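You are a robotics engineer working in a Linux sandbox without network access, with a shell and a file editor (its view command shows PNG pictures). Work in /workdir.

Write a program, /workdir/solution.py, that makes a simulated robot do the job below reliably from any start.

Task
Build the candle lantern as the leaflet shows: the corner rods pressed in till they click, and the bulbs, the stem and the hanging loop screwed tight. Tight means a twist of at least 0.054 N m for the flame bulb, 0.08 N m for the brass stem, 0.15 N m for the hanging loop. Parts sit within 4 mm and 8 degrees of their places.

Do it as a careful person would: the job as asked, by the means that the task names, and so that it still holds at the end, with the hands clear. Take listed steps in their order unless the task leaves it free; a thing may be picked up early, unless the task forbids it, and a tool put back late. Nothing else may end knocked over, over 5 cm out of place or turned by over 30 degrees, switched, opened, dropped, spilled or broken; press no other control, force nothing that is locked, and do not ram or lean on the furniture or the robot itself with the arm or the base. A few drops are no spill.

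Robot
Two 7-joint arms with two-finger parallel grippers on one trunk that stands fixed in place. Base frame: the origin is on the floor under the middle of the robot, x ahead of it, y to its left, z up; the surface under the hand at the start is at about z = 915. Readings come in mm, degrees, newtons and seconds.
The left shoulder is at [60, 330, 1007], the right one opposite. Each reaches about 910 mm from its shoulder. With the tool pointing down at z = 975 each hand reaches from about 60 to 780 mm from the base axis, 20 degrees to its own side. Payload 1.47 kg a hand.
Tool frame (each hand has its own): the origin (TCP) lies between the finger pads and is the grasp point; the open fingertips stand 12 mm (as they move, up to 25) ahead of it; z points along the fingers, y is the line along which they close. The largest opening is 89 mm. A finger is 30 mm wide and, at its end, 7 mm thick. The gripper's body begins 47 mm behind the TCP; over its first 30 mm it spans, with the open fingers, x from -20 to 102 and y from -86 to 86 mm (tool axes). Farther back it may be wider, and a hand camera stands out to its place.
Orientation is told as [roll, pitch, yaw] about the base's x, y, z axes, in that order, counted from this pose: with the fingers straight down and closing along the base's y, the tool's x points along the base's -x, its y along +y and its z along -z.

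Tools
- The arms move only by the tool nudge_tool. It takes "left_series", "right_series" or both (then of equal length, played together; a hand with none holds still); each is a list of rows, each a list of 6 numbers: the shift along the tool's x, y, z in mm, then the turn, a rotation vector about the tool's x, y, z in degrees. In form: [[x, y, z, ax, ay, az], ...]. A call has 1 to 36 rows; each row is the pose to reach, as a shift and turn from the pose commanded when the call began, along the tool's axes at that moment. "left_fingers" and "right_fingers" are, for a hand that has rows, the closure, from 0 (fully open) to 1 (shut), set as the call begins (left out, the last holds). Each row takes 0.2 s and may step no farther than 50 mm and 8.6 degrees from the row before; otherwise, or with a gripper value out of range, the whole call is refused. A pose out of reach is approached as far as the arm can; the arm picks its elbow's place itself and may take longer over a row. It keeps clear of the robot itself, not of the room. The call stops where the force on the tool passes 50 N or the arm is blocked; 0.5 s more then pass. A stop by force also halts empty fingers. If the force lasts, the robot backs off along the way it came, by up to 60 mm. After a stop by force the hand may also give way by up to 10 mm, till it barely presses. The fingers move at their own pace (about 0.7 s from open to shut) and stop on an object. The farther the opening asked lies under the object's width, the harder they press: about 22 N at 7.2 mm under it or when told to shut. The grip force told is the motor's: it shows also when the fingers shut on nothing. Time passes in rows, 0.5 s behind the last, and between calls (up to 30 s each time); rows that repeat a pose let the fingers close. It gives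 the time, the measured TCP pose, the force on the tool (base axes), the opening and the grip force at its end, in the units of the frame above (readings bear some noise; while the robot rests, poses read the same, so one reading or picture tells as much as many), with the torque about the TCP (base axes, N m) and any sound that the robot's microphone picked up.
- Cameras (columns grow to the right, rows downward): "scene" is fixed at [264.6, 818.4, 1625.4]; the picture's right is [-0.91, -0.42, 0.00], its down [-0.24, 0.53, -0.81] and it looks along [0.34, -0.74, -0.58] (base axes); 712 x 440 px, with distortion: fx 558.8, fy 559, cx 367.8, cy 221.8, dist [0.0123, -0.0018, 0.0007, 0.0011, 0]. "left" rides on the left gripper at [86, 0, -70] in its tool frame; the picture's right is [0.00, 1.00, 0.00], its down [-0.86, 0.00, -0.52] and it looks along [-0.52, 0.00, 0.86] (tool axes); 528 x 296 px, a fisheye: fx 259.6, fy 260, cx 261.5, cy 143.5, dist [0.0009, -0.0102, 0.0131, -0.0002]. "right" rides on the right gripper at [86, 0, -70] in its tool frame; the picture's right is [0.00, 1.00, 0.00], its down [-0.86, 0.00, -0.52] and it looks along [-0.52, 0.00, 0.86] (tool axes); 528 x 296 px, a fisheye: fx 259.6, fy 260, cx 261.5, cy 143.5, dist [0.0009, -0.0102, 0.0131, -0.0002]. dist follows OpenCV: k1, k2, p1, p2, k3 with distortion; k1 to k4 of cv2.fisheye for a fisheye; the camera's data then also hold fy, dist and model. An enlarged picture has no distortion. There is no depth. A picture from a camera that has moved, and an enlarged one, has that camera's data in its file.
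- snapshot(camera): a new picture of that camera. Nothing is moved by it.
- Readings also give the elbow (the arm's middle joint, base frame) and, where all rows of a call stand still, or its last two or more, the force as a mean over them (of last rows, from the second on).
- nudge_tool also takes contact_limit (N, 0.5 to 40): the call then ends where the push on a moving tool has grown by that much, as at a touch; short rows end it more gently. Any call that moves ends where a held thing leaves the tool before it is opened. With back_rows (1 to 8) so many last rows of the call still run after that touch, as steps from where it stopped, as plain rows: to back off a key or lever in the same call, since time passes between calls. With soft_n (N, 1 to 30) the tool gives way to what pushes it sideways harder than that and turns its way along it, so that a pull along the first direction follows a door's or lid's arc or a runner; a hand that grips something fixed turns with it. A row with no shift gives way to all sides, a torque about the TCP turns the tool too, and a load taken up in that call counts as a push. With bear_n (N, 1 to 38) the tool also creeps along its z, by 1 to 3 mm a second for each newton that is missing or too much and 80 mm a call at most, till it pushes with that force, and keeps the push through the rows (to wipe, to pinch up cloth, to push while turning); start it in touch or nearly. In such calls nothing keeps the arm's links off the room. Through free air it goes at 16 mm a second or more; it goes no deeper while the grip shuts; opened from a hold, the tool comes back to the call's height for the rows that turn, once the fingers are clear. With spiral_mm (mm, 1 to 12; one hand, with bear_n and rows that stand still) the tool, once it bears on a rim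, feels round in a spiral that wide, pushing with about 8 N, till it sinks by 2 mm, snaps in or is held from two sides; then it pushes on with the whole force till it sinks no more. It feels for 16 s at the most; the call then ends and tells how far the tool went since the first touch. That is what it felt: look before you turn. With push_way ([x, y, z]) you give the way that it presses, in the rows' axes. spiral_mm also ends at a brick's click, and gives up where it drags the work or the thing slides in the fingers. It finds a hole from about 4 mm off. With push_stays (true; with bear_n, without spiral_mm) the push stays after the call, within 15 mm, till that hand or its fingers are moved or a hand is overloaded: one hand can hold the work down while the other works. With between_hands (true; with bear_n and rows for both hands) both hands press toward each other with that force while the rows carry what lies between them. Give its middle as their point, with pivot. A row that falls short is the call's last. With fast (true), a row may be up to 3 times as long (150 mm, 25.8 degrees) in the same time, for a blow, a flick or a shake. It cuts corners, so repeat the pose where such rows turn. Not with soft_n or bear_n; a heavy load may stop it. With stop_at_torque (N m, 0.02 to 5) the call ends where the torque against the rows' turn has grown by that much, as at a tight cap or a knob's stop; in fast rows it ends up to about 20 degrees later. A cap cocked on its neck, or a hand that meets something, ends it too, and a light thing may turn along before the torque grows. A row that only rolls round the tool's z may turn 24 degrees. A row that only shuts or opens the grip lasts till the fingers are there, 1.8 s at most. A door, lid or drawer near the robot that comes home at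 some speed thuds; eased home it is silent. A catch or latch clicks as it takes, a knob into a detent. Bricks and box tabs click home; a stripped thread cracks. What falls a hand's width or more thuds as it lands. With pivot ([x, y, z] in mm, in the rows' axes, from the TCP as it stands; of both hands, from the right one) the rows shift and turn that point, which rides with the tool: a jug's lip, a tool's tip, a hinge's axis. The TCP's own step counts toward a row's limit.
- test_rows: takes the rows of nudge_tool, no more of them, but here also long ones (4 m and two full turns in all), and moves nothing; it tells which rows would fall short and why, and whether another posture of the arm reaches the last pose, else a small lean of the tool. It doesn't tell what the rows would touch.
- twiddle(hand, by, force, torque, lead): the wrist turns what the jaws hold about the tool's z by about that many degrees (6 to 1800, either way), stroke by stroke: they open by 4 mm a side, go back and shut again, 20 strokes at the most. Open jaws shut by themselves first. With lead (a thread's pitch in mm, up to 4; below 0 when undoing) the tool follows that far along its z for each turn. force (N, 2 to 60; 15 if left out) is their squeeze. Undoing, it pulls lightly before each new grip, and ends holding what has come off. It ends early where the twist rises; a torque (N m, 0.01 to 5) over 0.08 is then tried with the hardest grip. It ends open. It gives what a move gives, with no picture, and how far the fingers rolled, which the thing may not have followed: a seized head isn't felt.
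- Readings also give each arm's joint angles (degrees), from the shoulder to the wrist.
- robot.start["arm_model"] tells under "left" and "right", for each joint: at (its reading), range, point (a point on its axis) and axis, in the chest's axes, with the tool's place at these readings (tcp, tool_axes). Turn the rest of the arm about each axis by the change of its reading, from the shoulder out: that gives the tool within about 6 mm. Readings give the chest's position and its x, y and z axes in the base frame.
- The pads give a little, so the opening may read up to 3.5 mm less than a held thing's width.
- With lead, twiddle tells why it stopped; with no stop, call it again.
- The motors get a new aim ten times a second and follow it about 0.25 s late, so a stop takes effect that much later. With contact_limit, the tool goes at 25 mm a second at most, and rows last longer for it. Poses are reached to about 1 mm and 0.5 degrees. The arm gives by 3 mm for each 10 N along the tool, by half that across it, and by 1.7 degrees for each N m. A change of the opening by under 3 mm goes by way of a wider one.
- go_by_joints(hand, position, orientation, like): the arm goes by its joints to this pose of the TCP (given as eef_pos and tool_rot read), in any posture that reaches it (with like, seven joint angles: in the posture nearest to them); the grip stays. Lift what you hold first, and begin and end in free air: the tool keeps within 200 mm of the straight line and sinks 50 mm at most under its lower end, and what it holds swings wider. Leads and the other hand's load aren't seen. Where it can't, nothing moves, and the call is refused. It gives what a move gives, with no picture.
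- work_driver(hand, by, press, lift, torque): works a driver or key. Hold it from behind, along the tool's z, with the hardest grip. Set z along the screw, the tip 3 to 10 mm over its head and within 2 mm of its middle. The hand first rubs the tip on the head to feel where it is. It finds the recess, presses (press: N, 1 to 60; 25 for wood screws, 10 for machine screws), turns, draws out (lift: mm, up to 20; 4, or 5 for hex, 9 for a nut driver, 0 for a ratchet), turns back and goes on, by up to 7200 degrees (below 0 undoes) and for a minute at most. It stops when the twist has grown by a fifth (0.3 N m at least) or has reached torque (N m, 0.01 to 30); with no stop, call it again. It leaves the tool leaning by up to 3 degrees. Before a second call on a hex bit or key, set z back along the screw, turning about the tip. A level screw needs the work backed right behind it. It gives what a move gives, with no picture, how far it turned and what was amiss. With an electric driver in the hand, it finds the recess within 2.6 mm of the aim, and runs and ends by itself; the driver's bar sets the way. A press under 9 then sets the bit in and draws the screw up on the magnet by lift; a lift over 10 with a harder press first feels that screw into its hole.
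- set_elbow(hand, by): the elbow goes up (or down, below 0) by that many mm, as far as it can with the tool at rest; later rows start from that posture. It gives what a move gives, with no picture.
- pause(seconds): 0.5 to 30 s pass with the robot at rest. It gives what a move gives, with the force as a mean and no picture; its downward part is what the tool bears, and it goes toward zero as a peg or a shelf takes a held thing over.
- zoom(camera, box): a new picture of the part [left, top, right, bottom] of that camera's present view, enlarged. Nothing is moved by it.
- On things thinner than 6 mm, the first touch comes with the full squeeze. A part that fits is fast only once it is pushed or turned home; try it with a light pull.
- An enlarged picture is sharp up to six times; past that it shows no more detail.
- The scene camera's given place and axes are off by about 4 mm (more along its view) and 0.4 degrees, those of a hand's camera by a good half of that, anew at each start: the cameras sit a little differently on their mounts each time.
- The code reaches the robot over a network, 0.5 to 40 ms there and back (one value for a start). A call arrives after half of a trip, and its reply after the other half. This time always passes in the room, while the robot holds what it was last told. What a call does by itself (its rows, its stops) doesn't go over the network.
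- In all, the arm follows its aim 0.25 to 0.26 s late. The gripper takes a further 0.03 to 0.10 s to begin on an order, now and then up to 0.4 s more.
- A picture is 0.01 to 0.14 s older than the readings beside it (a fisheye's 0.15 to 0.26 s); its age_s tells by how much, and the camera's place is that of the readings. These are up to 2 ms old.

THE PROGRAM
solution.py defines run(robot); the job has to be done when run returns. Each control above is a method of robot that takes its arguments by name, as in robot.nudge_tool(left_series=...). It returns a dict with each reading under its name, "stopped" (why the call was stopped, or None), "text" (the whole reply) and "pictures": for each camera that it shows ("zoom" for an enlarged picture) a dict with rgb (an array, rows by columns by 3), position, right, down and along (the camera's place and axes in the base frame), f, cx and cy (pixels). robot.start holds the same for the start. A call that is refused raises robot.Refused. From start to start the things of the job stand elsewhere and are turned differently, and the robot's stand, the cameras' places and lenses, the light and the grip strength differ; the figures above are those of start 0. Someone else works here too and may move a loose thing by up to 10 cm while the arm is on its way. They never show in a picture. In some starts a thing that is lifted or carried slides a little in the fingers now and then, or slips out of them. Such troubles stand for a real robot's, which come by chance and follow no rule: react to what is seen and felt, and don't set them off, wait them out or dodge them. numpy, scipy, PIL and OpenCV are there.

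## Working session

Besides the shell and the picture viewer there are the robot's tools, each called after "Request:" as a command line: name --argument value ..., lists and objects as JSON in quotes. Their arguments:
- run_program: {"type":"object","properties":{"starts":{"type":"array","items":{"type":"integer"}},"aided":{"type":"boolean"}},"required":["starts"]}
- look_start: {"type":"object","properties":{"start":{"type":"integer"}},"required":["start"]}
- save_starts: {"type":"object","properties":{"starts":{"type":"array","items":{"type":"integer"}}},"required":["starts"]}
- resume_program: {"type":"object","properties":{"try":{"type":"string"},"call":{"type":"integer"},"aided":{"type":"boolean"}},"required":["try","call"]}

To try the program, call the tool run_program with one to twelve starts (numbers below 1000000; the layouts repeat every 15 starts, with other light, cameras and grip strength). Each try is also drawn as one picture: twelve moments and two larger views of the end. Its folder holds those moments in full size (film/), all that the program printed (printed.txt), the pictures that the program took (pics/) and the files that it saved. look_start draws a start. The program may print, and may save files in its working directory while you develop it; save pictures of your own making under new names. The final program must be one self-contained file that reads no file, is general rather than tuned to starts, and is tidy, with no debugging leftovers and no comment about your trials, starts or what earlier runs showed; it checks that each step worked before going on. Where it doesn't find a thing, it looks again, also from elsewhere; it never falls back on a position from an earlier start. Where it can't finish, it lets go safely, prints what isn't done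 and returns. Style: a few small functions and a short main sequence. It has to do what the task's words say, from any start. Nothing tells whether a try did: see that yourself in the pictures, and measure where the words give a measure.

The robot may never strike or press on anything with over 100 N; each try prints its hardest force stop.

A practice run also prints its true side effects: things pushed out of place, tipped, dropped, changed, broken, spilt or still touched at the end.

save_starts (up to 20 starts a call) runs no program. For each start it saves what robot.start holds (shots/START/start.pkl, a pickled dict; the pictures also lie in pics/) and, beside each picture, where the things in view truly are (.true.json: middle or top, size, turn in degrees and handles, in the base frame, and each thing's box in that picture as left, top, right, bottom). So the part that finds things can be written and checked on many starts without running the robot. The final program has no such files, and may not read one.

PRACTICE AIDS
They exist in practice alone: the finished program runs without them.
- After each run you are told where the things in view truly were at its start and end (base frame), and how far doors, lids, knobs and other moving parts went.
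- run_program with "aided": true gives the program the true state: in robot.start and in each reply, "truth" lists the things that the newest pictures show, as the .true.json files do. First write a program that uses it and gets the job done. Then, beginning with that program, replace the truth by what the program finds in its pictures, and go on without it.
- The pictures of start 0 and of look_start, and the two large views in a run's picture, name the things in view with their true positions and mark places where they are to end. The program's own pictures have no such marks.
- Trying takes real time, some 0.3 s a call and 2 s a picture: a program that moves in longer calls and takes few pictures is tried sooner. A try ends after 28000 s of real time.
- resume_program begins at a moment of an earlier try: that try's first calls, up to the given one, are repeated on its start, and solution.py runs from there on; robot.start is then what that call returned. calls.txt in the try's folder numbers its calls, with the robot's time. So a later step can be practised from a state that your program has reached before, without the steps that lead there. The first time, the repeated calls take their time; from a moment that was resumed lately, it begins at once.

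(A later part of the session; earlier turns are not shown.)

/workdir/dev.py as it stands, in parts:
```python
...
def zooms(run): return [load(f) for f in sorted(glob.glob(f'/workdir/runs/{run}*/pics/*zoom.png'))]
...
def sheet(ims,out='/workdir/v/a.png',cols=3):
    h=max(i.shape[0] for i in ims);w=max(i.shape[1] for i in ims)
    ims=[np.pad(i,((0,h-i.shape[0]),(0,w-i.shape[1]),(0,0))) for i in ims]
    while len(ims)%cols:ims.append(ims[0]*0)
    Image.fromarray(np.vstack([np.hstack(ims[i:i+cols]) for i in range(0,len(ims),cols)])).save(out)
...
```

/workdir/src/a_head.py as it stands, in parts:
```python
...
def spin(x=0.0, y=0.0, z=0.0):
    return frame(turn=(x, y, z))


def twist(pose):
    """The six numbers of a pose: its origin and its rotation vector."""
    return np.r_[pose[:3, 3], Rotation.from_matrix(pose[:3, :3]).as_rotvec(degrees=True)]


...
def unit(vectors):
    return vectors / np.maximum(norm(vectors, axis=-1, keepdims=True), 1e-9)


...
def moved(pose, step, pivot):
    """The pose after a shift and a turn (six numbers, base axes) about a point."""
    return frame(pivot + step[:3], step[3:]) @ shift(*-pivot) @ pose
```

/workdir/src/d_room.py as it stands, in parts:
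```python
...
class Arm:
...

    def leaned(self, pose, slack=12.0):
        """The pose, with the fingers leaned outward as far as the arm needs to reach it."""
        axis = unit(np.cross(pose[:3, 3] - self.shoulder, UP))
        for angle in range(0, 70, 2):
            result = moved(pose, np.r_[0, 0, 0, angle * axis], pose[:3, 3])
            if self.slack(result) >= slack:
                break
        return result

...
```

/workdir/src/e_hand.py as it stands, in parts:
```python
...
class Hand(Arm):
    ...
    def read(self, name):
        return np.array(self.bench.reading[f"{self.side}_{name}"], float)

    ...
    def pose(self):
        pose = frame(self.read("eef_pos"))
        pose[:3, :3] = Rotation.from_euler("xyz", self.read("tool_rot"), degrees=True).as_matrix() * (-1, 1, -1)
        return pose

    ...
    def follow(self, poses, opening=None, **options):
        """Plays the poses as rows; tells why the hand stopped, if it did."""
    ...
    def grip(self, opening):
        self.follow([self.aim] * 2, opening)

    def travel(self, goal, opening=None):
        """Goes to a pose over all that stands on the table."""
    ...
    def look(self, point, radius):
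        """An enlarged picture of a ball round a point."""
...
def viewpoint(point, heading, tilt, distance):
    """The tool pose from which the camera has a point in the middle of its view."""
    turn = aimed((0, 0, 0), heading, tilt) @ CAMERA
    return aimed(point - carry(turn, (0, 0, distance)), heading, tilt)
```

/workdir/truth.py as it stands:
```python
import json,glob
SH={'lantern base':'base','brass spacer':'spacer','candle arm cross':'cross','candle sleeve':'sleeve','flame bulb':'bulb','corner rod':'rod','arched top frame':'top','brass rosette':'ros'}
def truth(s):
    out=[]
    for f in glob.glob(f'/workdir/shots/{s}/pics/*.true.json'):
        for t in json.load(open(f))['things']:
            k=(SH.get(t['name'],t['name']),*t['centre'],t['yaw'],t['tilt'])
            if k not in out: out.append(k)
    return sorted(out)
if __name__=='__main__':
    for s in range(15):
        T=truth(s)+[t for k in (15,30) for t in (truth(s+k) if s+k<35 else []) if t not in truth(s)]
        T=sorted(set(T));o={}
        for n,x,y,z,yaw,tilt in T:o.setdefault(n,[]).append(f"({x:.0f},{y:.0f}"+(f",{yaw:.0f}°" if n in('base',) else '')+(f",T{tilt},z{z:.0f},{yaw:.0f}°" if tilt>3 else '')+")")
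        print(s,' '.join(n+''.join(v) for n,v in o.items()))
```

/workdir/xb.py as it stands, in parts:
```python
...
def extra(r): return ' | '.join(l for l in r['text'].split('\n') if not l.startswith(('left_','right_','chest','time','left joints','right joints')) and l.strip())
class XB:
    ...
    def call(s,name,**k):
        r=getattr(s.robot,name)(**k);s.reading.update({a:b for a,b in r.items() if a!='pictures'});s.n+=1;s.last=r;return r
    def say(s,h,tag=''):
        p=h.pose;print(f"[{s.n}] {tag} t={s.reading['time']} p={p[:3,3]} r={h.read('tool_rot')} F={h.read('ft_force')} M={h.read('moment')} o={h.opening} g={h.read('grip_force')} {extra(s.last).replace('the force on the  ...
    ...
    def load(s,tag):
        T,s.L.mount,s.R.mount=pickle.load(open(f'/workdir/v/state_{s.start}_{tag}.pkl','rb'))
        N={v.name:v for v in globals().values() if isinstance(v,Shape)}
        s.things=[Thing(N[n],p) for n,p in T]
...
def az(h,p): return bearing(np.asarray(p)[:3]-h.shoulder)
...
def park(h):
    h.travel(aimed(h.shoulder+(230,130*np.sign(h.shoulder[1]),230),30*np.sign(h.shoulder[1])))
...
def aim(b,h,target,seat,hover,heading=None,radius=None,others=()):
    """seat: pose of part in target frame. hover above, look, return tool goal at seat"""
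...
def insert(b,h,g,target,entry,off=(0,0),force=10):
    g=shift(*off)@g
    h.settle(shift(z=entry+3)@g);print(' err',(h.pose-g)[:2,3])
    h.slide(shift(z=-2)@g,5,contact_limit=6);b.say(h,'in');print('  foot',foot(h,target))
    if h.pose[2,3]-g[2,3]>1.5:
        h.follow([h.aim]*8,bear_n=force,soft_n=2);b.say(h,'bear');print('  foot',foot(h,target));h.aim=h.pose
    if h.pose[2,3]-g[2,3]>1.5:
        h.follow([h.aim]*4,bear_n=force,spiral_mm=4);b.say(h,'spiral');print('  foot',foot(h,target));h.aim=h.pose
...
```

```bash
cd /workdir; head -c 2800 runs/014*/printed.txt
```

```text
mount [-1.16  0.84 -0.87 -0.27  0.13  0.23] [522.63 114.41  -0.15] rot [ -0.04  -0.05 168.03] 0.9167927382753404
pick spacer [603.85 253.59   0.  ] rot [  0.     0.   -87.33] 0.98 gap 15.970402024214932
[16] gripped t=29.2 p=[604.2 254.5 944.9] r=[  0.2   0.  169. ] F=[-0.3  0.1  0.3] M=[0.02 0.03 0.  ] o=27.8 g=25.2 
[18] lifted t=31.3 p=[603.2 251.9 993.4] r=[  0.2   0.  169. ] F=[ 0.   0.  -0.9] M=[0.   0.   0.01] o=27.8 g=24.2 
aim spacer slip [-0.43  0.8   0.66 -0.15  0.02  0.01] 0.95 target [522.59 114.06   0.45] rot [  0.01  -0.04 168.04] 0.8
 err [-0.69  0.24]
[22] in t=36.0 p=[523.2 113.3 996.4] r=[ -0.1  -0.2 154.2] F=[-1.   0.4 -1.8] M=[ 0.03  0.03 -0.02] o=27.8 g=24.4 stopped in row 7 (left hand): touch
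  foot [-1.3   0.05 51.71]
[23] bear t=38.1 p=[523.  113.4 967.9] r=[ -0.1  -0.1 154.2] F=[-0.4  0.3 -0.7] M=[0.01 0.   0.01] o=27.8 g=25.0 
  foot [-1.14  0.02 23.21]
[24] spiral t=56.0 p=[518.6 113.8 950.9] r=[ -0.3   0.5 150.6] F=[ 3.7 -2.4  4.7] M=[-0.02 -0.03 -0.03] o=27.8 g=24.7 the left tool went since the first touch: [-4.3, 0.4, -2.9]
  foot [2.89 0.58 6.22]
pick cross [615.04 397.9    0.  ] rot [  0.     0.   -88.51] 0.78 gap 15.949971248919926
[32] gripped t=65.3 p=[613.3 398.3 957.7] r=[  -0.1    0.  -178.7] F=[ 0.  -1.2 -0.5] M=[ 0.03 -0.01  0.  ] o=26.0 g=26.1 
[34] lifted t=67.6 p=[ 615.2  399.4 1006.8] r=[  -0.1    0.1 -178.7] F=[ 0.2 -0.7 -3.1] M=[-0.01 -0.02  0.  ] o=26.0 g=26.0 
aim cross slip [-0.45  0.69  0.29  0.69 -0.09 -0.41] 0.74 target [520.75 114.09   0.72] rot [ -0.02  -0.02 168.29] 0.78
 err [0.24 0.44]
[40] in t=74.3 p=[ 519.7  114.2 1010.6] r=[ -0.1  -0.2 168.4] F=[-1.8  0.  -1.6] M=[0.01 0.15 0.04] o=26.0 g=26.5 stopped in row 7 (left hand): touch
  foot [-1.24 -0.43 52.46]
[41] bear t=76.4 p=[519.  114.2 988.7] r=[ -0.1   0.  168.4] F=[-3.6  1.7  5.5] M=[ 0.07  0.08 -0.01] o=26.0 g=26.1 
  foot [-0.7  -0.28 30.57]
pick sleeve [481.61 260.19   0.  ] rot [  -0.     -0.   -160.03] 0.96 gap 15.995282982040983
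[50] gripped t=85.2 p=[481.4 258.7 966.8] r=[  0.2  -0.1 169.8] F=[ 0.4  0.9 -0.4] M=[ 0.   -0.03 -0.01] o=22.2 g=23.6 
[52] lifted t=87.2 p=[ 481.8  259.7 1016.7] r=[  0.2  -0.1 169.8] F=[ 0.5 -0.7 -0.4] M=[ 0.01 -0.01  0.04] o=22.2 g=23.6 
aim sleeve slip [-0.99 -0.09  0.95  0.39  0.19  0.  ] 0.9 target [520.72 113.57  30.71] rot [ -0.06   0.03 168.04] 0.81
 err [0.66 0.24]
[57] in t=93.3 p=[ 475.3  124.5 1012.6] r=[  0.1   0.  153.3] F=[-0.5 -0.3  0.3] M=[0.01 0.02 0.  ] o=22.2 g=23.6 
  foot [45.76 -1.53 16.08]
pick sleeve [345.69 -25.78   0.  ] rot [  0.     0.   -31.62] 0.96 gap 15.947458466965884
[64] gripped t=100.7 p=[345.4 -24.9 965. ] r=[  0.1   0.2 133.9] F=[-0.6 -0.1  0.3] M=[ 0.02 -0.02  0.02] o=21.2 g=27.7 
[66] lifted t=102.8 p=[ 347.7  -26.3 1014. ] r=[  0.1   0.2 133.9] F=[-0.2  0.1  0.5]
```

```bash
cd /workdir && cat > solution.py <<'E'
import sys;sys.path.insert(0,'/workdir')
from xb import *
def run(robot):
    b=XB(robot,4);h=b.L;b.load('b')
    h.grip(14);h.aim=h.pose
    p0=h.pose
    def m(tag):
        b.call('pause',seconds=2);print(tag,round(twist(inv(p0)@h.pose)[5],1),h.read('moment'),h.read('ft_force'),h.opening,h.read('grip_force'),extra(b.last))
    m('0');m('0')
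    for a in (1,1,1,1,2,2,2,2,3,3,4,4,5,5,10,10,20,20):
        h.follow([h.aim@spin(z=a)]);x=extra(b.last);m(f'{a} {x}')
E
```

```text
(no output)
```

Request:
resume_program --try "014_start4" --call 87 --aided true

```text
start 4: the program ran to its end; ended at 219 s after 39 calls; force stops 0; side effects: none; picture: runs/015_start4/film.png
truly, at the start (base frame, mm): lantern base middle [522.0, 114.0, 951.0], turned 168.0 degrees; brass spacer middle [604.0, 253.0, 926.0], turned -86.0 degrees; candle arm cross middle [614.0, 398.0, 945.0], turned -88.0 degrees; candle sleeve middle [482.0, 259.0, 937.0], turned -160.0 degrees; candle sleeve middle [346.0, -27.0, 937.0], turned -31.0 degrees; candle sleeve middle [371.0, 95.0, 937.0], turned -177.0 degrees; candle sleeve middle [754.0, -180.0, 937.0], turned -163.0 degrees; arched top frame middle [420.0, 412.0, 945.0], turned -140.0 degrees; brass rosette middle [332.0, 218.0, 919.0], turned 140.0 degrees; flame bulb middle [713.0, 78.0, 944.0], turned -175.0 degrees; corner rod middle [631.0, -53.0, 1004.0], turned 180.0 degrees; flame bulb middle [305.0, 97.0, 944.0], turned 147.0 degrees; corner rod middle [630.0, -103.0, 1004.0], turned 180.0 degrees; flame bulb middle [324.0, -113.0, 944.0], turned 94.0 degrees; corner rod middle [630.0, -153.0, 1004.0], turned 180.0 degrees; flame bulb middle [529.0, -105.0, 944.0], turned 23.0 degrees
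truly, at the end (base frame, mm): lantern base middle [522.0, 114.0, 951.0], turned 168.0 degrees; brass spacer middle [522.0, 115.0, 935.0], turned -105.0 degrees; candle arm cross middle [548.0, 160.0, 972.0], turned -14.0 degrees; candle sleeve middle [482.0, 259.0, 937.0], turned -160.0 degrees; candle sleeve middle [346.0, -27.0, 937.0], turned -31.0 degrees; candle sleeve middle [428.0, 98.0, 926.0], turned -5.0 degrees; candle sleeve middle [754.0, -180.0, 937.0], turned -163.0 degrees; arched top frame middle [420.0, 412.0, 945.0], turned -140.0 degrees; brass rosette middle [332.0, 218.0, 919.0], turned 140.0 degrees; flame bulb middle [713.0, 78.0, 944.0], turned -175.0 degrees; corner rod middle [631.0, -53.0, 1004.0], turned 180.0 degrees; flame bulb middle [323.0, 92.0, 926.0], turned 161.0 degrees; corner rod middle [630.0, -103.0, 1004.0], turned 180.0 degrees; flame bulb middle [324.0, -113.0, 944.0], turned 94.0 degrees; corner rod middle [630.0, -153.0, 1004.0], turned 180.0 degrees; flame bulb middle [529.0, -105.0, 944.0], turned 23.0 degrees
0 0.0 [0.05 0.   0.05] [0.7 0.5 0.6] 32.7 8.9 
0 0.0 [ 0.01 -0.01  0.02] [-0.7  0.   1. ] 32.7 9.0 
1  0.8 [ 0.01 -0.01 -0.01] [-0.1  0.   0.3] 32.7 9.0 
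1  1.8 [-0.03  0.01  0.02] [-0.3  0.2 -0.5] 32.7 9.4 
1  2.9 [ 0.08 -0.03 -0.04] [0.5 0.4 1.2] 32.7 9.1 
1  3.8 [ 0.05 -0.01  0.03] [-0.2  0.3 -0.1] 32.7 9.5 
2  5.9 [ 0.    0.01 -0.01] [ 0.2  0.  -0.2] 32.7 9.3 
2  8.1 [-0.01  0.03 -0.01] [-1.  -0.1  0.8] 32.7 9.5 
2  10.0 [-0.02 -0.03  0.04] [-0.5 -0.1 -0.3] 32.7 9.0 
2  11.8 [-0.03 -0.02 -0.01] [-0.2 -0.1 -0.3] 32.7 8.9 
3  15.0 [ 0.08 -0.09 -0.01] [0.8 0.2 2.2] 32.7 9.6 
3  17.9 [ 0.14 -0.08 -0.01] [0.8 0.  2.4] 32.7 8.9 
4  22.0 [-0.01  0.   -0.02] [0.4 0.  0.5] 32.7 8.9 
4  25.7 [-0.01  0.02 -0.02] [-0.2 -0.7  0.3] 32.7 8.9 
5  30.8 [-0.02 -0.03  0.03] [ 0.3 -1.   0.1] 32.7 9.2 
5  36.2 [-0.01  0.    0.02] [ 0.5 -0.2 -0.1] 32.7 9.3 
10  46.0 [ 0.01 -0.01  0.03] [0.1 0.8 0.1] 32.7 9.1 
10  56.0 [0.02 0.02 0.03] [ 0.6 -0.2 -0.6] 32.7 9.3 
20  75.7 [-0.01  0.02 -0.02] [0.1 0.6 0. ] 32.7 9.2 
20  95.8 [0.02 0.   0.02] [0.3 0.  0.3] 32.7 9.2
```

```bash
cd /workdir && python3 - <<'E'
s=open('src/d_room.py').read()
s=s.replace('''    def leaned(self, pose, slack=12.0):
        """The pose, with the fingers leaned outward as far as the arm needs to reach it."""
        axis = unit(np.cross(pose[:3, 3] - self.shoulder, UP))
        for angle in range(0, 70, 2):
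            result = moved(pose, np.r_[0, 0, 0, angle * axis], pose[:3, 3])''','''    def leaned(self, pose, slack=12.0, pivot=None):
        """The pose, with the fingers leaned outward (about the TCP or a pivot) as far as the arm needs to reach it."""
        pivot = pose[:3, 3] if pivot is None else pivot
        axis = unit(np.cross(pivot - self.shoulder, UP))
        for angle in range(0, 70, 2):
            result = moved(pose, np.r_[0, 0, 0, angle * axis], pivot)''')
open('src/d_room.py','w').write(s)
E
cat > solution.py <<'E'
import sys;sys.path.insert(0,'/workdir')
from xb import *
def run(robot):
    b=XB(robot,int(os.getcwd().split('start')[-1]));b.things=[]
    out=[]
    park(b.R)
    for h,views in ((b.L,((410,50,125),(690,50,125),(690,360,125),(410,360,100),(410,360,-100),(690,360,-125))),(b.R,((410,-260,-100),(690,-260,-125),(690,50,-125),(410,50,-125),(410,-260,100),(690,-260,125)))):
        for x,y,w in views:
            P=np.array([x,y,TABLE+10])
            g=h.leaned(viewpoint(P,az(h,P)+w,0,440),pivot=P)
            h.travel(g,0);pic=h.look(P,220);out.append((h.side,h.pose,h.opening))
            if norm(h.pose[:3,3]-g[:3,3])>4 or extra(b.last).count('reach'):b.say(h,'off')
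        park(h)
    pickle.dump(out,open('poses.pkl','wb'))
E
```

```text
(no output)
```

Request:
run_program --starts '[0,1,2,3,4,5,6,7,8,9,10,12]' --aided true

```text
start 0: the program ran to its end; ended at 52 s after 27 calls; force stops 0; side effects: none; picture: runs/016_start0/film.png
truly, at the start (base frame, mm): lantern base middle [600.0, 50.0, 951.0], turned -171.0 degrees; brass spacer middle [586.0, 245.0, 926.0], turned 155.0 degrees; candle arm cross middle [676.0, 362.0, 945.0], turned 72.0 degrees; candle sleeve middle [344.0, 124.0, 937.0], turned -101.0 degrees; candle sleeve middle [754.0, -149.0, 937.0], turned 163.0 degrees; candle sleeve middle [324.0, -123.0, 937.0], turned 28.0 degrees; candle sleeve middle [534.0, -293.0, 937.0], turned -87.0 degrees; arched top frame middle [440.0, 296.0, 945.0], turned -89.0 degrees; brass rosette middle [385.0, 61.0, 919.0], turned 153.0 degrees; flame bulb middle [389.0, 66.0, 934.0], turned 35.0 degrees; corner rod middle [596.0, -131.0, 1004.0], turned -174.0 degrees; flame bulb middle [491.0, -214.0, 944.0], turned -177.0 degrees; corner rod middle [601.0, -180.0, 1004.0], turned -174.0 degrees; flame bulb middle [413.0, -68.0, 944.0], turned -41.0 degrees; corner rod middle [606.0, -230.0, 1004.0], turned -174.0 degrees; flame bulb middle [469.0, 49.0, 944.0], turned -50.0 degrees
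truly, at the end (base frame, mm): lantern base middle [600.0, 50.0, 951.0], turned -171.0 degrees; brass spacer middle [586.0, 245.0, 926.0], turned 155.0 degrees; candle arm cross middle [676.0, 362.0, 945.0], turned 72.0 degrees; candle sleeve middle [344.0, 124.0, 937.0], turned -101.0 degrees; candle sleeve middle [754.0, -149.0, 937.0], turned 163.0 degrees; candle sleeve middle [324.0, -123.0, 937.0], turned 28.0 degrees; candle sleeve middle [534.0, -293.0, 937.0], turned -87.0 degrees; arched top frame middle [440.0, 296.0, 945.0], turned -89.0 degrees; brass rosette middle [385.0, 61.0, 919.0], turned 153.0 degrees; flame bulb middle [389.0, 66.0, 934.0], turned 35.0 degrees; corner rod middle [596.0, -131.0, 1004.0], turned -174.0 degrees; flame bulb middle [491.0, -214.0, 944.0], turned -177.0 degrees; corner rod middle [601.0, -180.0, 1004.0], turned -174.0 degrees; flame bulb middle [413.0, -68.0, 944.0], turned -41.0 degrees; corner rod middle [606.0, -230.0, 1004.0], turned -174.0 degrees; flame bulb middle [469.0, 49.0, 944.0], turned -50.0 degrees
[18] off t=35.9 p=[ 590.5 -384.  1221.2] r=[-4.9 -3.3 61.4] F=[-0.1  0.4  1. ] M=[-0.05 -0.02  0.01] o=0.0 g=17.9 1.85 times; it has an f, cx and cy of its own
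[22] off t=39.6 p=[ 439.3  -92.5 1232.3] r=[ -0.3   0.1 102.2] F=[ 0.5 -0.2  0.5] M=[ 0.02  0.01 -0.02] o=0.0 g=17.5 1.87 times; it has an f, cx and cy of its own

start 1: the program ran to its end; ended at 52 s after 27 calls; force stops 0; side effects: none; picture: runs/016_start1/film.png
truly, at the start (base frame, mm): lantern base middle [616.0, 58.0, 951.0], turned 82.0 degrees; brass spacer middle [494.0, 198.0, 926.0], turned 133.0 degrees; candle arm cross middle [662.0, 321.0, 945.0], turned -59.0 degrees; candle sleeve middle [391.0, 33.0, 937.0], turned -101.0 degrees; candle sleeve middle [471.0, -57.0, 937.0], turned 62.0 degrees; candle sleeve middle [487.0, -128.0, 937.0], turned 65.0 degrees; candle sleeve middle [581.0, -359.0, 937.0], turned -158.0 degrees; arched top frame middle [432.0, 357.0, 945.0], turned 3.0 degrees; brass rosette middle [480.0, 30.0, 919.0], turned 2.0 degrees; flame bulb middle [390.0, -67.0, 944.0], turned 160.0 degrees; corner rod middle [698.0, -123.0, 1004.0], turned 178.0 degrees; flame bulb middle [338.0, -276.0, 944.0], turned -55.0 degrees; corner rod middle [696.0, -173.0, 1004.0], turned 178.0 degrees; flame bulb middle [508.0, -262.0, 944.0], turned -76.0 degrees; corner rod middle [695.0, -223.0, 1004.0], turned 178.0 degrees; flame bulb middle [489.0, -325.0, 944.0], turned -93.0 degrees
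truly, at the end (base frame, mm): lantern base middle [616.0, 58.0, 951.0], turned 82.0 degrees; brass spacer middle [494.0, 198.0, 926.0], turned 133.0 degrees; candle arm cross middle [662.0, 321.0, 945.0], turned -59.0 degrees; candle sleeve middle [391.0, 33.0, 937.0], turned -101.0 degrees; candle sleeve middle [471.0, -57.0, 937.0], turned 62.0 degrees; candle sleeve middle [487.0, -128.0, 937.0], turned 65.0 degrees; candle sleeve middle [581.0, -359.0, 937.0], turned -158.0 degrees; arched top frame middle [432.0, 357.0, 945.0], turned 3.0 degrees; brass rosette middle [480.0, 30.0, 919.0], turned 2.0 degrees; flame bulb middle [390.0, -67.0, 944.0], turned 160.0 degrees; corner rod middle [698.0, -123.0, 1004.0], turned 178.0 degrees; flame bulb middle [338.0, -276.0, 944.0], turned -55.0 degrees; corner rod middle [696.0, -173.0, 1004.0], turned 178.0 degrees; flame bulb middle [508.0, -262.0, 944.0], turned -76.0 degrees; corner rod middle [695.0, -223.0, 1004.0], turned 178.0 degrees; flame bulb middle [489.0, -325.0, 944.0], turned -93.0 degrees

start 2: the program ran to its end; ended at 52 s after 27 calls; force stops 0; side effects: none; picture: runs/016_start2/film.png
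truly, at the start (base frame, mm): lantern base middle [519.0, 131.0, 951.0], turned -144.0 degrees; brass spacer middle [744.0, 132.0, 926.0], turned 3.0 degrees; candle arm cross middle [662.0, 366.0, 945.0], turned 106.0 degrees; candle sleeve middle [758.0, -232.0, 937.0], turned -38.0 degrees; candle sleeve middle [667.0, 17.0, 937.0], turned 95.0 degrees; candle sleeve middle [770.0, -67.0, 937.0], turned -154.0 degrees; candle sleeve middle [355.0, -178.0, 937.0], turned -127.0 degrees; arched top frame middle [464.0, 378.0, 945.0], turned -74.0 degrees; brass rosette middle [686.0, 168.0, 919.0], turned -82.0 degrees; flame bulb middle [369.0, 8.0, 944.0], turned -75.0 degrees; corner rod middle [646.0, -83.0, 1004.0], turned 168.0 degrees; flame bulb middle [326.0, 167.0, 944.0], turned 143.0 degrees; corner rod middle [635.0, -132.0, 1004.0], turned 168.0 degrees; flame bulb middle [330.0, -93.0, 944.0], turned -63.0 degrees; corner rod middle [625.0, -181.0, 1004.0], turned 168.0 degrees; flame bulb middle [502.0, -170.0, 944.0], turned 97.0 degrees
truly, at the end (base frame, mm): lantern base middle [519.0, 131.0, 951.0], turned -144.0 degrees; brass spacer middle [744.0, 132.0, 926.0], turned 3.0 degrees; candle arm cross middle [662.0, 366.0, 945.0], turned 106.0 degrees; candle sleeve middle [758.0, -232.0, 937.0], turned -38.0 degrees; candle sleeve middle [667.0, 17.0, 937.0], turned 95.0 degrees; candle sleeve middle [770.0, -67.0, 937.0], turned -154.0 degrees; candle sleeve middle [355.0, -178.0, 937.0], turned -127.0 degrees; arched top frame middle [464.0, 378.0, 945.0], turned -74.0 degrees; brass rosette middle [686.0, 168.0, 919.0], turned -82.0 degrees; flame bulb middle [369.0, 8.0, 944.0], turned -75.0 degrees; corner rod middle [646.0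, -83.0, 1004.0], turned 168.0 degrees; flame bulb middle [326.0, 167.0, 944.0], turned 143.0 degrees; corner rod middle [635.0, -132.0, 1004.0], turned 168.0 degrees; flame bulb middle [330.0, -93.0, 944.0], turned -63.0 degrees; corner rod middle [625.0, -181.0, 1004.0], turned 168.0 degrees; flame bulb middle [502.0, -170.0, 944.0], turned 97.0 degrees

start 3: the program ran to its end; ended at 52 s after 27 calls; force stops 0; side effects: none; picture: runs/016_start3/film.png
truly, at the start (base frame, mm): lantern base middle [654.0, -26.0, 951.0], turned 67.0 degrees; brass spacer middle [506.0, 0.0, 926.0], turned 11.0 degrees; candle arm cross middle [664.0, 307.0, 945.0], turned -131.0 degrees; candle sleeve middle [698.0, -260.0, 937.0], turned -114.0 degrees; candle sleeve middle [403.0, -69.0, 937.0], turned -74.0 degrees; candle sleeve middle [520.0, -183.0, 937.0], turned 13.0 degrees; candle sleeve middle [331.0, -244.0, 937.0], turned -7.0 degrees; arched top frame middle [455.0, 290.0, 945.0], turned -99.0 degrees; brass rosette middle [518.0, -83.0, 919.0], turned 173.0 degrees; flame bulb middle [336.0, -364.0, 926.0], turned -79.0 degrees; corner rod middle [592.0, -205.0, 1004.0], turned 180.0 degrees; flame bulb middle [513.0, -264.0, 944.0], turned 168.0 degrees; corner rod middle [592.0, -255.0, 1004.0], turned 180.0 degrees; flame bulb middle [501.0, -369.0, 944.0], turned -60.0 degrees; corner rod middle [592.0, -305.0, 1004.0], turned 180.0 degrees; flame bulb middle [368.0, -162.0, 944.0], turned -81.0 degrees
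truly, at the end (base frame, mm): lantern base middle [654.0, -26.0, 951.0], turned 67.0 degrees; brass spacer middle [506.0, 0.0, 926.0], turned 11.0 degrees; candle arm cross middle [664.0, 307.0, 945.0], turned -131.0 degrees; candle sleeve middle [698.0, -260.0, 937.0], turned -114.0 degrees; candle sleeve middle [403.0, -69.0, 937.0], turned -74.0 degrees; candle sleeve middle [520.0, -183.0, 937.0], turned 13.0 degrees; candle sleeve middle [331.0, -244.0, 937.0], turned -7.0 degrees; arched top frame middle [455.0, 290.0, 945.0], turned -99.0 degrees; brass rosette middle [518.0, -83.0, 919.0], turned 173.0 degrees; flame bulb middle [336.0, -364.0, 926.0], turned -79.0 degrees; corner rod middle [592.0, -205.0, 1004.0], turned 180.0 degrees; flame bulb middle [513.0, -264.0, 944.0], turned 168.0 degrees; corner rod middle [592.0, -255.0, 1004.0], turned 180.0 degrees; flame bulb middle [501.0, -369.0, 944.0], turned -60.0 degrees; corner rod middle [592.0, -305.0, 1004.0], turned 180.0 degrees; flame bulb middle [368.0, -162.0, 944.0], turned -81.0 degrees

start 4: the program ran to its end; ended at 51 s after 27 calls; force stops 0; side effects: none; picture: runs/016_start4/film.png
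truly, at the start (base frame, mm): lantern base middle [522.0, 114.0, 951.0], turned 168.0 degrees; brass spacer middle [604.0, 253.0, 926.0], turned -86.0 degrees; candle arm cross middle [614.0, 398.0, 945.0], turned -88.0 degrees; candle sleeve middle [482.0, 259.0, 937.0], turned -160.0 degrees; candle sleeve middle [346.0, -27.0, 937.0], turned -31.0 degrees; candle sleeve middle [371.0, 95.0, 937.0], turned -177.0 degrees; candle sleeve middle [754.0, -180.0, 937.0], turned -163.0 degrees; arched top frame middle [420.0, 412.0, 945.0], turned -140.0 degrees; brass rosette middle [332.0, 218.0, 919.0], turned 140.0 degrees; flame bulb middle [713.0, 78.0, 944.0], turned -175.0 degrees; corner rod middle [631.0, -53.0, 1004.0], turned 180.0 degrees; flame bulb middle [305.0, 97.0, 944.0], turned 147.0 degrees; corner rod middle [630.0, -103.0, 1004.0], turned 180.0 degrees; flame bulb middle [324.0, -113.0, 944.0], turned 94.0 degrees; corner rod middle [630.0, -153.0, 1004.0], turned 180.0 degrees; flame bulb middle [529.0, -105.0, 944.0], turned 23.0 degrees
truly, at the end (base frame, mm): lantern base middle [522.0, 114.0, 951.0], turned 168.0 degrees; brass spacer middle [604.0, 253.0, 926.0], turned -86.0 degrees; candle arm cross middle [614.0, 398.0, 945.0], turned -88.0 degrees; candle sleeve middle [482.0, 259.0, 937.0], turned -160.0 degrees; candle sleeve middle [346.0, -27.0, 937.0], turned -31.0 degrees; candle sleeve middle [371.0, 95.0, 937.0], turned -177.0 degrees; candle sleeve middle [754.0, -180.0, 937.0], turned -163.0 degrees; arched top frame middle [420.0, 412.0, 945.0], turned -140.0 degrees; brass rosette middle [332.0, 218.0, 919.0], turned 140.0 degrees; flame bulb middle [713.0, 78.0, 944.0], turned -175.0 degrees; corner rod middle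 [631.0, -53.0, 1004.0], turned 180.0 degrees; flame bulb middle [305.0, 97.0, 944.0], turned 147.0 degrees; corner rod middle [630.0, -103.0, 1004.0], turned 180.0 degrees; flame bulb middle [324.0, -113.0, 944.0], turned 94.0 degrees; corner rod middle [630.0, -153.0, 1004.0], turned 180.0 degrees; flame bulb middle [529.0, -105.0, 944.0], turned 23.0 degrees
[20] off t=36.6 p=[ 615.2 -131.8 1199.7] r=[-11.5  -7.8  86.8] F=[-0.2  0.1 -0.4] M=[-0.03 -0.02 -0.02] o=0.1 g=22.8 1.86 times; it has an f, cx and cy of its own

start 5: the program ran to its end; ended at 52 s after 27 calls; force stops 0; side effects: none; picture: runs/016_start5/film.png
truly, at the start (base frame, mm): lantern base middle [530.0, 119.0, 951.0], turned -89.0 degrees; brass spacer middle [669.0, 151.0, 926.0], turned 139.0 degrees; candle arm cross middle [670.0, 373.0, 945.0], turned 10.0 degrees; candle sleeve middle [390.0, -265.0, 937.0], turned -44.0 degrees; candle sleeve middle [482.0, -118.0, 937.0], turned 132.0 degrees; candle sleeve middle [704.0, 42.0, 937.0], turned 100.0 degrees; candle sleeve middle [328.0, -197.0, 937.0], turned -96.0 degrees; arched top frame middle [501.0, 368.0, 945.0], turned 93.0 degrees; brass rosette middle [362.0, 188.0, 919.0], turned 143.0 degrees; flame bulb middle [385.0, 251.0, 944.0], turned -154.0 degrees; corner rod middle [599.0, -36.0, 1004.0], turned -171.0 degrees; flame bulb middle [532.0, -224.0, 944.0], turned -25.0 degrees; corner rod middle [607.0, -85.0, 1004.0], turned -171.0 degrees; flame bulb middle [418.0, 14.0, 944.0], turned -64.0 degrees; corner rod middle [615.0, -135.0, 1004.0], turned -171.0 degrees; flame bulb middle [328.0, -6.0, 944.0], turned -101.0 degrees
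truly, at the end (base frame, mm): lantern base middle [530.0, 119.0, 951.0], turned -89.0 degrees; brass spacer middle [669.0, 151.0, 926.0], turned 139.0 degrees; candle arm cross middle [670.0, 373.0, 945.0], turned 10.0 degrees; candle sleeve middle [390.0, -265.0, 937.0], turned -44.0 degrees; candle sleeve middle [482.0, -118.0, 937.0], turned 132.0 degrees; candle sleeve middle [704.0, 42.0, 937.0], turned 100.0 degrees; candle sleeve middle [328.0, -197.0, 937.0], turned -96.0 degrees; arched top frame middle [501.0, 368.0, 945.0], turned 93.0 degrees; brass rosette middle [362.0, 188.0, 919.0], turned 143.0 degrees; flame bulb middle [385.0, 251.0, 944.0], turned -154.0 degrees; corner rod middle [599.0, -36.0, 1004.0], turned -171.0 degrees; flame bulb middle [532.0, -224.0, 944.0], turned -25.0 degrees; corner rod middle [607.0, -85.0, 1004.0], turned -171.0 degrees; flame bulb middle [418.0, 14.0, 944.0], turned -64.0 degrees; corner rod middle [615.0, -135.0, 1004.0], turned -171.0 degrees; flame bulb middle [328.0, -6.0, 944.0], turned -101.0 degrees

start 6: the program ran to its end; ended at 53 s after 27 calls; force stops 0; side effects: none; picture: runs/016_start6/film.png
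truly, at the start (base frame, mm): lantern base middle [542.0, 40.0, 951.0], turned -89.0 degrees; brass spacer middle [693.0, -36.0, 926.0], turned 93.0 degrees; candle arm cross middle [631.0, 358.0, 945.0], turned 170.0 degrees; candle sleeve middle [582.0, -79.0, 937.0], turned 35.0 degrees; candle sleeve middle [753.0, -11.0, 937.0], turned -5.0 degrees; candle sleeve middle [509.0, -197.0, 937.0], turned 96.0 degrees; candle sleeve middle [583.0, -204.0, 937.0], turned -136.0 degrees; arched top frame middle [436.0, 288.0, 945.0], turned 167.0 degrees; brass rosette middle [397.0, 156.0, 919.0], turned 178.0 degrees; flame bulb middle [478.0, 184.0, 926.0], turned 97.0 degrees; corner rod middle [651.0, -151.0, 1004.0], turned -179.0 degrees; flame bulb middle [296.0, 62.0, 944.0], turned -144.0 degrees; corner rod middle [652.0, -201.0, 1004.0], turned -179.0 degrees; flame bulb middle [535.0, -88.0, 944.0], turned 179.0 degrees; corner rod middle [652.0, -251.0, 1004.0], turned -179.0 degrees; flame bulb middle [582.0, -289.0, 944.0], turned -143.0 degrees
truly, at the end (base frame, mm): lantern base middle [542.0, 40.0, 951.0], turned -89.0 degrees; brass spacer middle [693.0, -36.0, 926.0], turned 93.0 degrees; candle arm cross middle [631.0, 358.0, 945.0], turned 170.0 degrees; candle sleeve middle [582.0, -79.0, 937.0], turned 35.0 degrees; candle sleeve middle [753.0, -11.0, 937.0], turned -5.0 degrees; candle sleeve middle [509.0, -197.0, 937.0], turned 96.0 degrees; candle sleeve middle [583.0, -204.0, 937.0], turned -136.0 degrees; arched top frame middle [436.0, 288.0, 945.0], turned 167.0 degrees; brass rosette middle [397.0, 156.0, 919.0], turned 178.0 degrees; flame bulb middle [478.0, 184.0, 926.0], turned 97.0 degrees; corner rod middle [651.0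, -151.0, 1004.0], turned -179.0 degrees; flame bulb middle [296.0, 62.0, 944.0], turned -144.0 degrees; corner rod middle [652.0, -201.0, 1004.0], turned -179.0 degrees; flame bulb middle [535.0, -88.0, 944.0], turned 179.0 degrees; corner rod middle [652.0, -251.0, 1004.0], turned -179.0 degrees; flame bulb middle [582.0, -289.0, 944.0], turned -143.0 degrees

start 7: the program ran to its end; ended at 52 s after 27 calls; force stops 0; side effects: none; picture: runs/016_start7/film.png
truly, at the start (base frame, mm): lantern base middle [622.0, 30.0, 951.0], turned -80.0 degrees; brass spacer middle [343.0, 177.0, 926.0], turned -87.0 degrees; candle arm cross middle [681.0, 252.0, 945.0], turned -162.0 degrees; candle sleeve middle [540.0, -357.0, 937.0], turned 35.0 degrees; candle sleeve middle [423.0, -11.0, 937.0], turned -160.0 degrees; candle sleeve middle [492.0, -132.0, 937.0], turned -10.0 degrees; candle sleeve middle [457.0, -360.0, 937.0], turned -24.0 degrees; arched top frame middle [450.0, 349.0, 945.0], turned 163.0 degrees; brass rosette middle [453.0, 140.0, 919.0], turned -94.0 degrees; flame bulb middle [340.0, -149.0, 944.0], turned -43.0 degrees; corner rod middle [640.0, -125.0, 1004.0], turned 180.0 degrees; flame bulb middle [544.0, -97.0, 944.0], turned 19.0 degrees; corner rod middle [640.0, -175.0, 1004.0], turned 180.0 degrees; flame bulb middle [354.0, -47.0, 944.0], turned 165.0 degrees; corner rod middle [640.0, -225.0, 1004.0], turned 180.0 degrees; flame bulb middle [721.0, -260.0, 944.0], turned 81.0 degrees
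truly, at the end (base frame, mm): lantern base middle [622.0, 30.0, 951.0], turned -80.0 degrees; brass spacer middle [343.0, 177.0, 926.0], turned -87.0 degrees; candle arm cross middle [681.0, 252.0, 945.0], turned -162.0 degrees; candle sleeve middle [540.0, -357.0, 937.0], turned 35.0 degrees; candle sleeve middle [423.0, -11.0, 937.0], turned -160.0 degrees; candle sleeve middle [492.0, -132.0, 937.0], turned -10.0 degrees; candle sleeve middle [457.0, -360.0, 937.0], turned -24.0 degrees; arched top frame middle [450.0, 349.0, 945.0], turned 163.0 degrees; brass rosette middle [453.0, 140.0, 919.0], turned -94.0 degrees; flame bulb middle [340.0, -149.0, 944.0], turned -43.0 degrees; corner rod middle [640.0, -125.0, 1004.0], turned 180.0 degrees; flame bulb middle [544.0, -97.0, 944.0], turned 19.0 degrees; corner rod middle [640.0, -175.0, 1004.0], turned 180.0 degrees; flame bulb middle [354.0, -47.0, 944.0], turned 165.0 degrees; corner rod middle [640.0, -225.0, 1004.0], turned 180.0 degrees; flame bulb middle [721.0, -260.0, 944.0], turned 81.0 degrees
[22] off t=39.9 p=[ 439.4  -92.3 1234.8] r=[ -0.1   0.1 102.2] F=[0.2 0.5 0.5] M=[ 0.    0.03 -0.02] o=0.3 g=19.7 1.89 times; it has an f, cx and cy of its own
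[24] off t=45.5 p=[ 358.7 -124.8 1227.5] r=[  0.1   0.2 -68.7] F=[-0.5  0.  -0.8] M=[ 0.04 -0.02 -0.03] o=0.3 g=19.1 1.85 times; it has an f, cx and cy of its own

start 8: the program ran to its end; ended at 51 s after 27 calls; force stops 0; side effects: none; picture: runs/016_start8/film.png
truly, at the start (base frame, mm): lantern base middle [624.0, 222.0, 951.0], turned 85.0 degrees; brass spacer middle [403.0, 149.0, 926.0], turned 54.0 degrees; candle arm cross middle [657.0, 496.0, 945.0], turned -55.0 degrees; candle sleeve middle [330.0, -148.0, 937.0], turned -152.0 degrees; candle sleeve middle [298.0, 109.0, 937.0], turned -21.0 degrees; candle sleeve middle [767.0, -1.0, 937.0], turned -148.0 degrees; candle sleeve middle [485.0, -174.0, 937.0], turned 137.0 degrees; arched top frame middle [441.0, 512.0, 945.0], turned -26.0 degrees; brass rosette middle [350.0, 230.0, 919.0], turned -51.0 degrees; flame bulb middle [345.0, 150.0, 944.0], turned -131.0 degrees; corner rod middle [614.0, 13.0, 1004.0], turned 178.0 degrees; flame bulb middle [503.0, 13.0, 944.0], turned -130.0 degrees; corner rod middle [613.0, -37.0, 1004.0], turned 178.0 degrees; flame bulb middle [697.0, -78.0, 944.0], turned 85.0 degrees; corner rod middle [611.0, -87.0, 1004.0], turned 178.0 degrees; flame bulb middle [504.0, -71.0, 944.0], turned -66.0 degrees
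truly, at the end (base frame, mm): lantern base middle [624.0, 222.0, 951.0], turned 85.0 degrees; brass spacer middle [403.0, 149.0, 926.0], turned 54.0 degrees; candle arm cross middle [657.0, 496.0, 945.0], turned -55.0 degrees; candle sleeve middle [330.0, -148.0, 937.0], turned -152.0 degrees; candle sleeve middle [298.0, 109.0, 937.0], turned -21.0 degrees; candle sleeve middle [767.0, -1.0, 937.0], turned -148.0 degrees; candle sleeve middle [485.0, -174.0, 937.0], turned 137.0 degrees; arched top frame middle [441.0, 512.0, 945.0], turned -26.0 degrees; brass rosette middle [350.0, 230.0, 919.0], turned -51.0 degrees; flame bulb middle [345.0, 150.0, 944.0], turned -131.0 degrees; corner rod middle [614.0, 13.0, 1004.0], turned 178.0 degrees; flame bulb middle [503.0, 13.0, 944.0], turned -130.0 degrees; corner rod middle [613.0, -37.0, 1004.0], turned 178.0 degrees; flame bulb middle [697.0, -78.0, 944.0], turned 85.0 degrees; corner rod middle [611.0, -87.0, 1004.0], turned 178.0 degrees; flame bulb middle [504.0, -71.0, 944.0], turned -66.0 degrees

start 9: the program ran to its end; ended at 53 s after 27 calls; force stops 0; side effects: none; picture: runs/016_start9/film.png
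truly, at the start (base frame, mm): lantern base middle [579.0, -24.0, 951.0], turned -102.0 degrees; brass spacer middle [662.0, 141.0, 926.0], turned -27.0 degrees; candle arm cross middle [666.0, 260.0, 945.0], turned -75.0 degrees; candle sleeve middle [350.0, -245.0, 937.0], turned 68.0 degrees; candle sleeve middle [551.0, -327.0, 937.0], turned -145.0 degrees; candle sleeve middle [430.0, -110.0, 937.0], turned -114.0 degrees; candle sleeve middle [342.0, -400.0, 937.0], turned 151.0 degrees; arched top frame middle [451.0, 268.0, 945.0], turned -151.0 degrees; brass rosette middle [358.0, -84.0, 919.0], turned -165.0 degrees; flame bulb middle [742.0, 39.0, 944.0], turned 72.0 degrees; corner rod middle [688.0, -165.0, 1004.0], turned 169.0 degrees; flame bulb middle [495.0, -362.0, 944.0], turned 28.0 degrees; corner rod middle [678.0, -214.0, 1004.0], turned 169.0 degrees; flame bulb middle [497.0, 122.0, 944.0], turned 25.0 degrees; corner rod middle [669.0, -264.0, 1004.0], turned 169.0 degrees; flame bulb middle [562.0, -238.0, 944.0], turned -63.0 degrees
truly, at the end (base frame, mm): lantern base middle [579.0, -24.0, 951.0], turned -102.0 degrees; brass spacer middle [662.0, 141.0, 926.0], turned -27.0 degrees; candle arm cross middle [666.0, 260.0, 945.0], turned -75.0 degrees; candle sleeve middle [350.0, -245.0, 937.0], turned 68.0 degrees; candle sleeve middle [551.0, -327.0, 937.0], turned -145.0 degrees; candle sleeve middle [430.0, -110.0, 937.0], turned -114.0 degrees; candle sleeve middle [342.0, -400.0, 937.0], turned 151.0 degrees; arched top frame middle [451.0, 268.0, 945.0], turned -151.0 degrees; brass rosette middle [358.0, -84.0, 919.0], turned -165.0 degrees; flame bulb middle [742.0, 39.0, 944.0], turned 72.0 degrees; corner rod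 middle [688.0, -165.0, 1004.0], turned 169.0 degrees; flame bulb middle [495.0, -362.0, 944.0], turned 28.0 degrees; corner rod middle [678.0, -214.0, 1004.0], turned 169.0 degrees; flame bulb middle [497.0, 122.0, 944.0], turned 25.0 degrees; corner rod middle [669.0, -264.0, 1004.0], turned 169.0 degrees; flame bulb middle [562.0, -238.0, 944.0], turned -63.0 degrees

start 10: the program ran to its end; ended at 54 s after 27 calls; force stops 0; side effects: none; picture: runs/016_start10/film.png
truly, at the start (base frame, mm): lantern base middle [625.0, 37.0, 951.0], turned -73.0 degrees; brass spacer middle [533.0, 184.0, 926.0], turned 138.0 degrees; candle arm cross middle [712.0, 309.0, 945.0], turned 5.0 degrees; candle sleeve middle [790.0, -2.0, 937.0], turned -108.0 degrees; candle sleeve middle [540.0, -129.0, 937.0], turned -50.0 degrees; candle sleeve middle [493.0, -363.0, 937.0], turned -31.0 degrees; candle sleeve middle [454.0, -44.0, 937.0], turned -156.0 degrees; arched top frame middle [530.0, 344.0, 945.0], turned -159.0 degrees; brass rosette middle [768.0, 63.0, 919.0], turned -142.0 degrees; flame bulb middle [473.0, 53.0, 944.0], turned 64.0 degrees; corner rod middle [622.0, -157.0, 1004.0], turned -176.0 degrees; flame bulb middle [809.0, -131.0, 944.0], turned 58.0 degrees; corner rod middle [625.0, -207.0, 1004.0], turned -176.0 degrees; flame bulb middle [550.0, -288.0, 944.0], turned 155.0 degrees; corner rod middle [628.0, -257.0, 1004.0], turned -176.0 degrees; flame bulb middle [382.0, 43.0, 944.0], turned 8.0 degrees
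truly, at the end (base frame, mm): lantern base middle [625.0, 37.0, 951.0], turned -73.0 degrees; brass spacer middle [533.0, 184.0, 926.0], turned 138.0 degrees; candle arm cross middle [712.0, 309.0, 945.0], turned 5.0 degrees; candle sleeve middle [790.0, -2.0, 937.0], turned -108.0 degrees; candle sleeve middle [540.0, -129.0, 937.0], turned -50.0 degrees; candle sleeve middle [493.0, -363.0, 937.0], turned -31.0 degrees; candle sleeve middle [454.0, -44.0, 937.0], turned -156.0 degrees; arched top frame middle [530.0, 344.0, 945.0], turned -159.0 degrees; brass rosette middle [768.0, 63.0, 919.0], turned -142.0 degrees; flame bulb middle [473.0, 53.0, 944.0], turned 64.0 degrees; corner rod middle [622.0, -157.0, 1004.0], turned -176.0 degrees; flame bulb middle [809.0, -131.0, 944.0], turned 58.0 degrees; corner rod middle [625.0, -207.0, 1004.0], turned -176.0 degrees; flame bulb middle [550.0, -288.0, 944.0], turned 155.0 degrees; corner rod middle [628.0, -257.0, 1004.0], turned -176.0 degrees; flame bulb middle [382.0, 43.0, 944.0], turned 8.0 degrees

start 12: the program ran to its end; ended at 53 s after 27 calls; force stops 0; side effects: none; picture: runs/016_start12/film.png
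truly, at the start (base frame, mm): lantern base middle [514.0, 94.0, 951.0], turned -102.0 degrees; brass spacer middle [603.0, 231.0, 926.0], turned -118.0 degrees; candle arm cross middle [659.0, 379.0, 945.0], turned 70.0 degrees; candle sleeve middle [355.0, -264.0, 937.0], turned 145.0 degrees; candle sleeve middle [344.0, 144.0, 937.0], turned 84.0 degrees; candle sleeve middle [732.0, 88.0, 937.0], turned 10.0 degrees; candle sleeve middle [518.0, -258.0, 937.0], turned 84.0 degrees; arched top frame middle [405.0, 339.0, 945.0], turned -163.0 degrees; brass rosette middle [539.0, 229.0, 919.0], turned 166.0 degrees; flame bulb middle [513.0, -323.0, 944.0], turned -161.0 degrees; corner rod middle [626.0, -44.0, 1004.0], turned 179.0 degrees; flame bulb middle [333.0, -35.0, 944.0], turned 141.0 degrees; corner rod middle [625.0, -93.0, 1004.0], turned 179.0 degrees; flame bulb middle [521.0, -181.0, 944.0], turned 66.0 degrees; corner rod middle [623.0, -143.0, 1004.0], turned 179.0 degrees; flame bulb middle [512.0, -127.0, 944.0], turned 67.0 degrees
truly, at the end (base frame, mm): lantern base middle [514.0, 94.0, 951.0], turned -102.0 degrees; brass spacer middle [603.0, 231.0, 926.0], turned -118.0 degrees; candle arm cross middle [659.0, 379.0, 945.0], turned 70.0 degrees; candle sleeve middle [355.0, -264.0, 937.0], turned 145.0 degrees; candle sleeve middle [344.0, 144.0, 937.0], turned 84.0 degrees; candle sleeve middle [732.0, 88.0, 937.0], turned 10.0 degrees; candle sleeve middle [518.0, -258.0, 937.0], turned 84.0 degrees; arched top frame middle [405.0, 339.0, 945.0], turned -163.0 degrees; brass rosette middle [539.0, 229.0, 919.0], turned 166.0 degrees; flame bulb middle [513.0, -323.0, 944.0], turned -161.0 degrees; corner rod middle [626.0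, -44.0, 1004.0], turned 179.0 degrees; flame bulb middle [333.0, -35.0, 944.0], turned 141.0 degrees; corner rod middle [625.0, -93.0, 1004.0], turned 179.0 degrees; flame bulb middle [521.0, -181.0, 944.0], turned 66.0 degrees; corner rod middle [623.0, -143.0, 1004.0], turned 179.0 degrees; flame bulb middle [512.0, -127.0, 944.0], turned 67.0 degrees
[26] off t=47.8 p=[ 564.4 -158.9 1224.9] r=[  5.   -3.4 -49. ] F=[0.1 0.7 0.8] M=[ 0.01 -0.03  0.03] o=0.0 g=22.5 1.87 times; it has an f, cx and cy of its own
```

```bash
cd /workdir; ls runs
```

```text
001_start0
003_start0
004_start4
005_start6
007_start1
007_start2
007_start4
008_start1
009_start4
010_start4
011_start4
012_start4
013_start4
014_start4
015_start4
016_start0
016_start1
016_start10
016_start12
016_start2
016_start3
016_start4
016_start5
016_start6
016_start7
016_start8
016_start9
```

```bash
cd /workdir; for d in runs/016_*; do echo $d $(stat -c %y $d/solution.py | cut -c12-19) $(stat -c %y $d/poses.pkl | cut -c12-19) $(stat -c %y $d/film.png | cut -c12-19); done | sort -k2; python3 - <<'E'
import sys;sys.path.insert(0,'/workdir')
from dev import *
P=zooms('016_start10')
sheet([cv2.resize(p.rgb,(400,400),interpolation=cv2.INTER_AREA) for p in P],cols=4)
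E
```

```text
runs/016_start12 01:42:41 01:44:10 00:00:00
runs/016_start7 01:42:41 01:44:10 00:00:00
runs/016_start0 01:42:41 01:44:13 00:00:00
runs/016_start9 01:42:41 01:44:18 00:00:00
runs/016_start8 01:43:24 01:44:59 00:00:00
runs/016_start2 01:43:25 01:45:05 00:00:00
runs/016_start3 01:43:25 01:45:06 00:00:00
runs/016_start4 01:43:27 01:45:06 00:00:00
runs/016_start1 01:44:15 01:45:41 00:00:00
runs/016_start10 01:44:17 01:45:50 00:00:00
runs/016_start5 01:44:17 01:45:51 00:00:00
runs/016_start6 01:44:20 01:45:52 00:00:00
```

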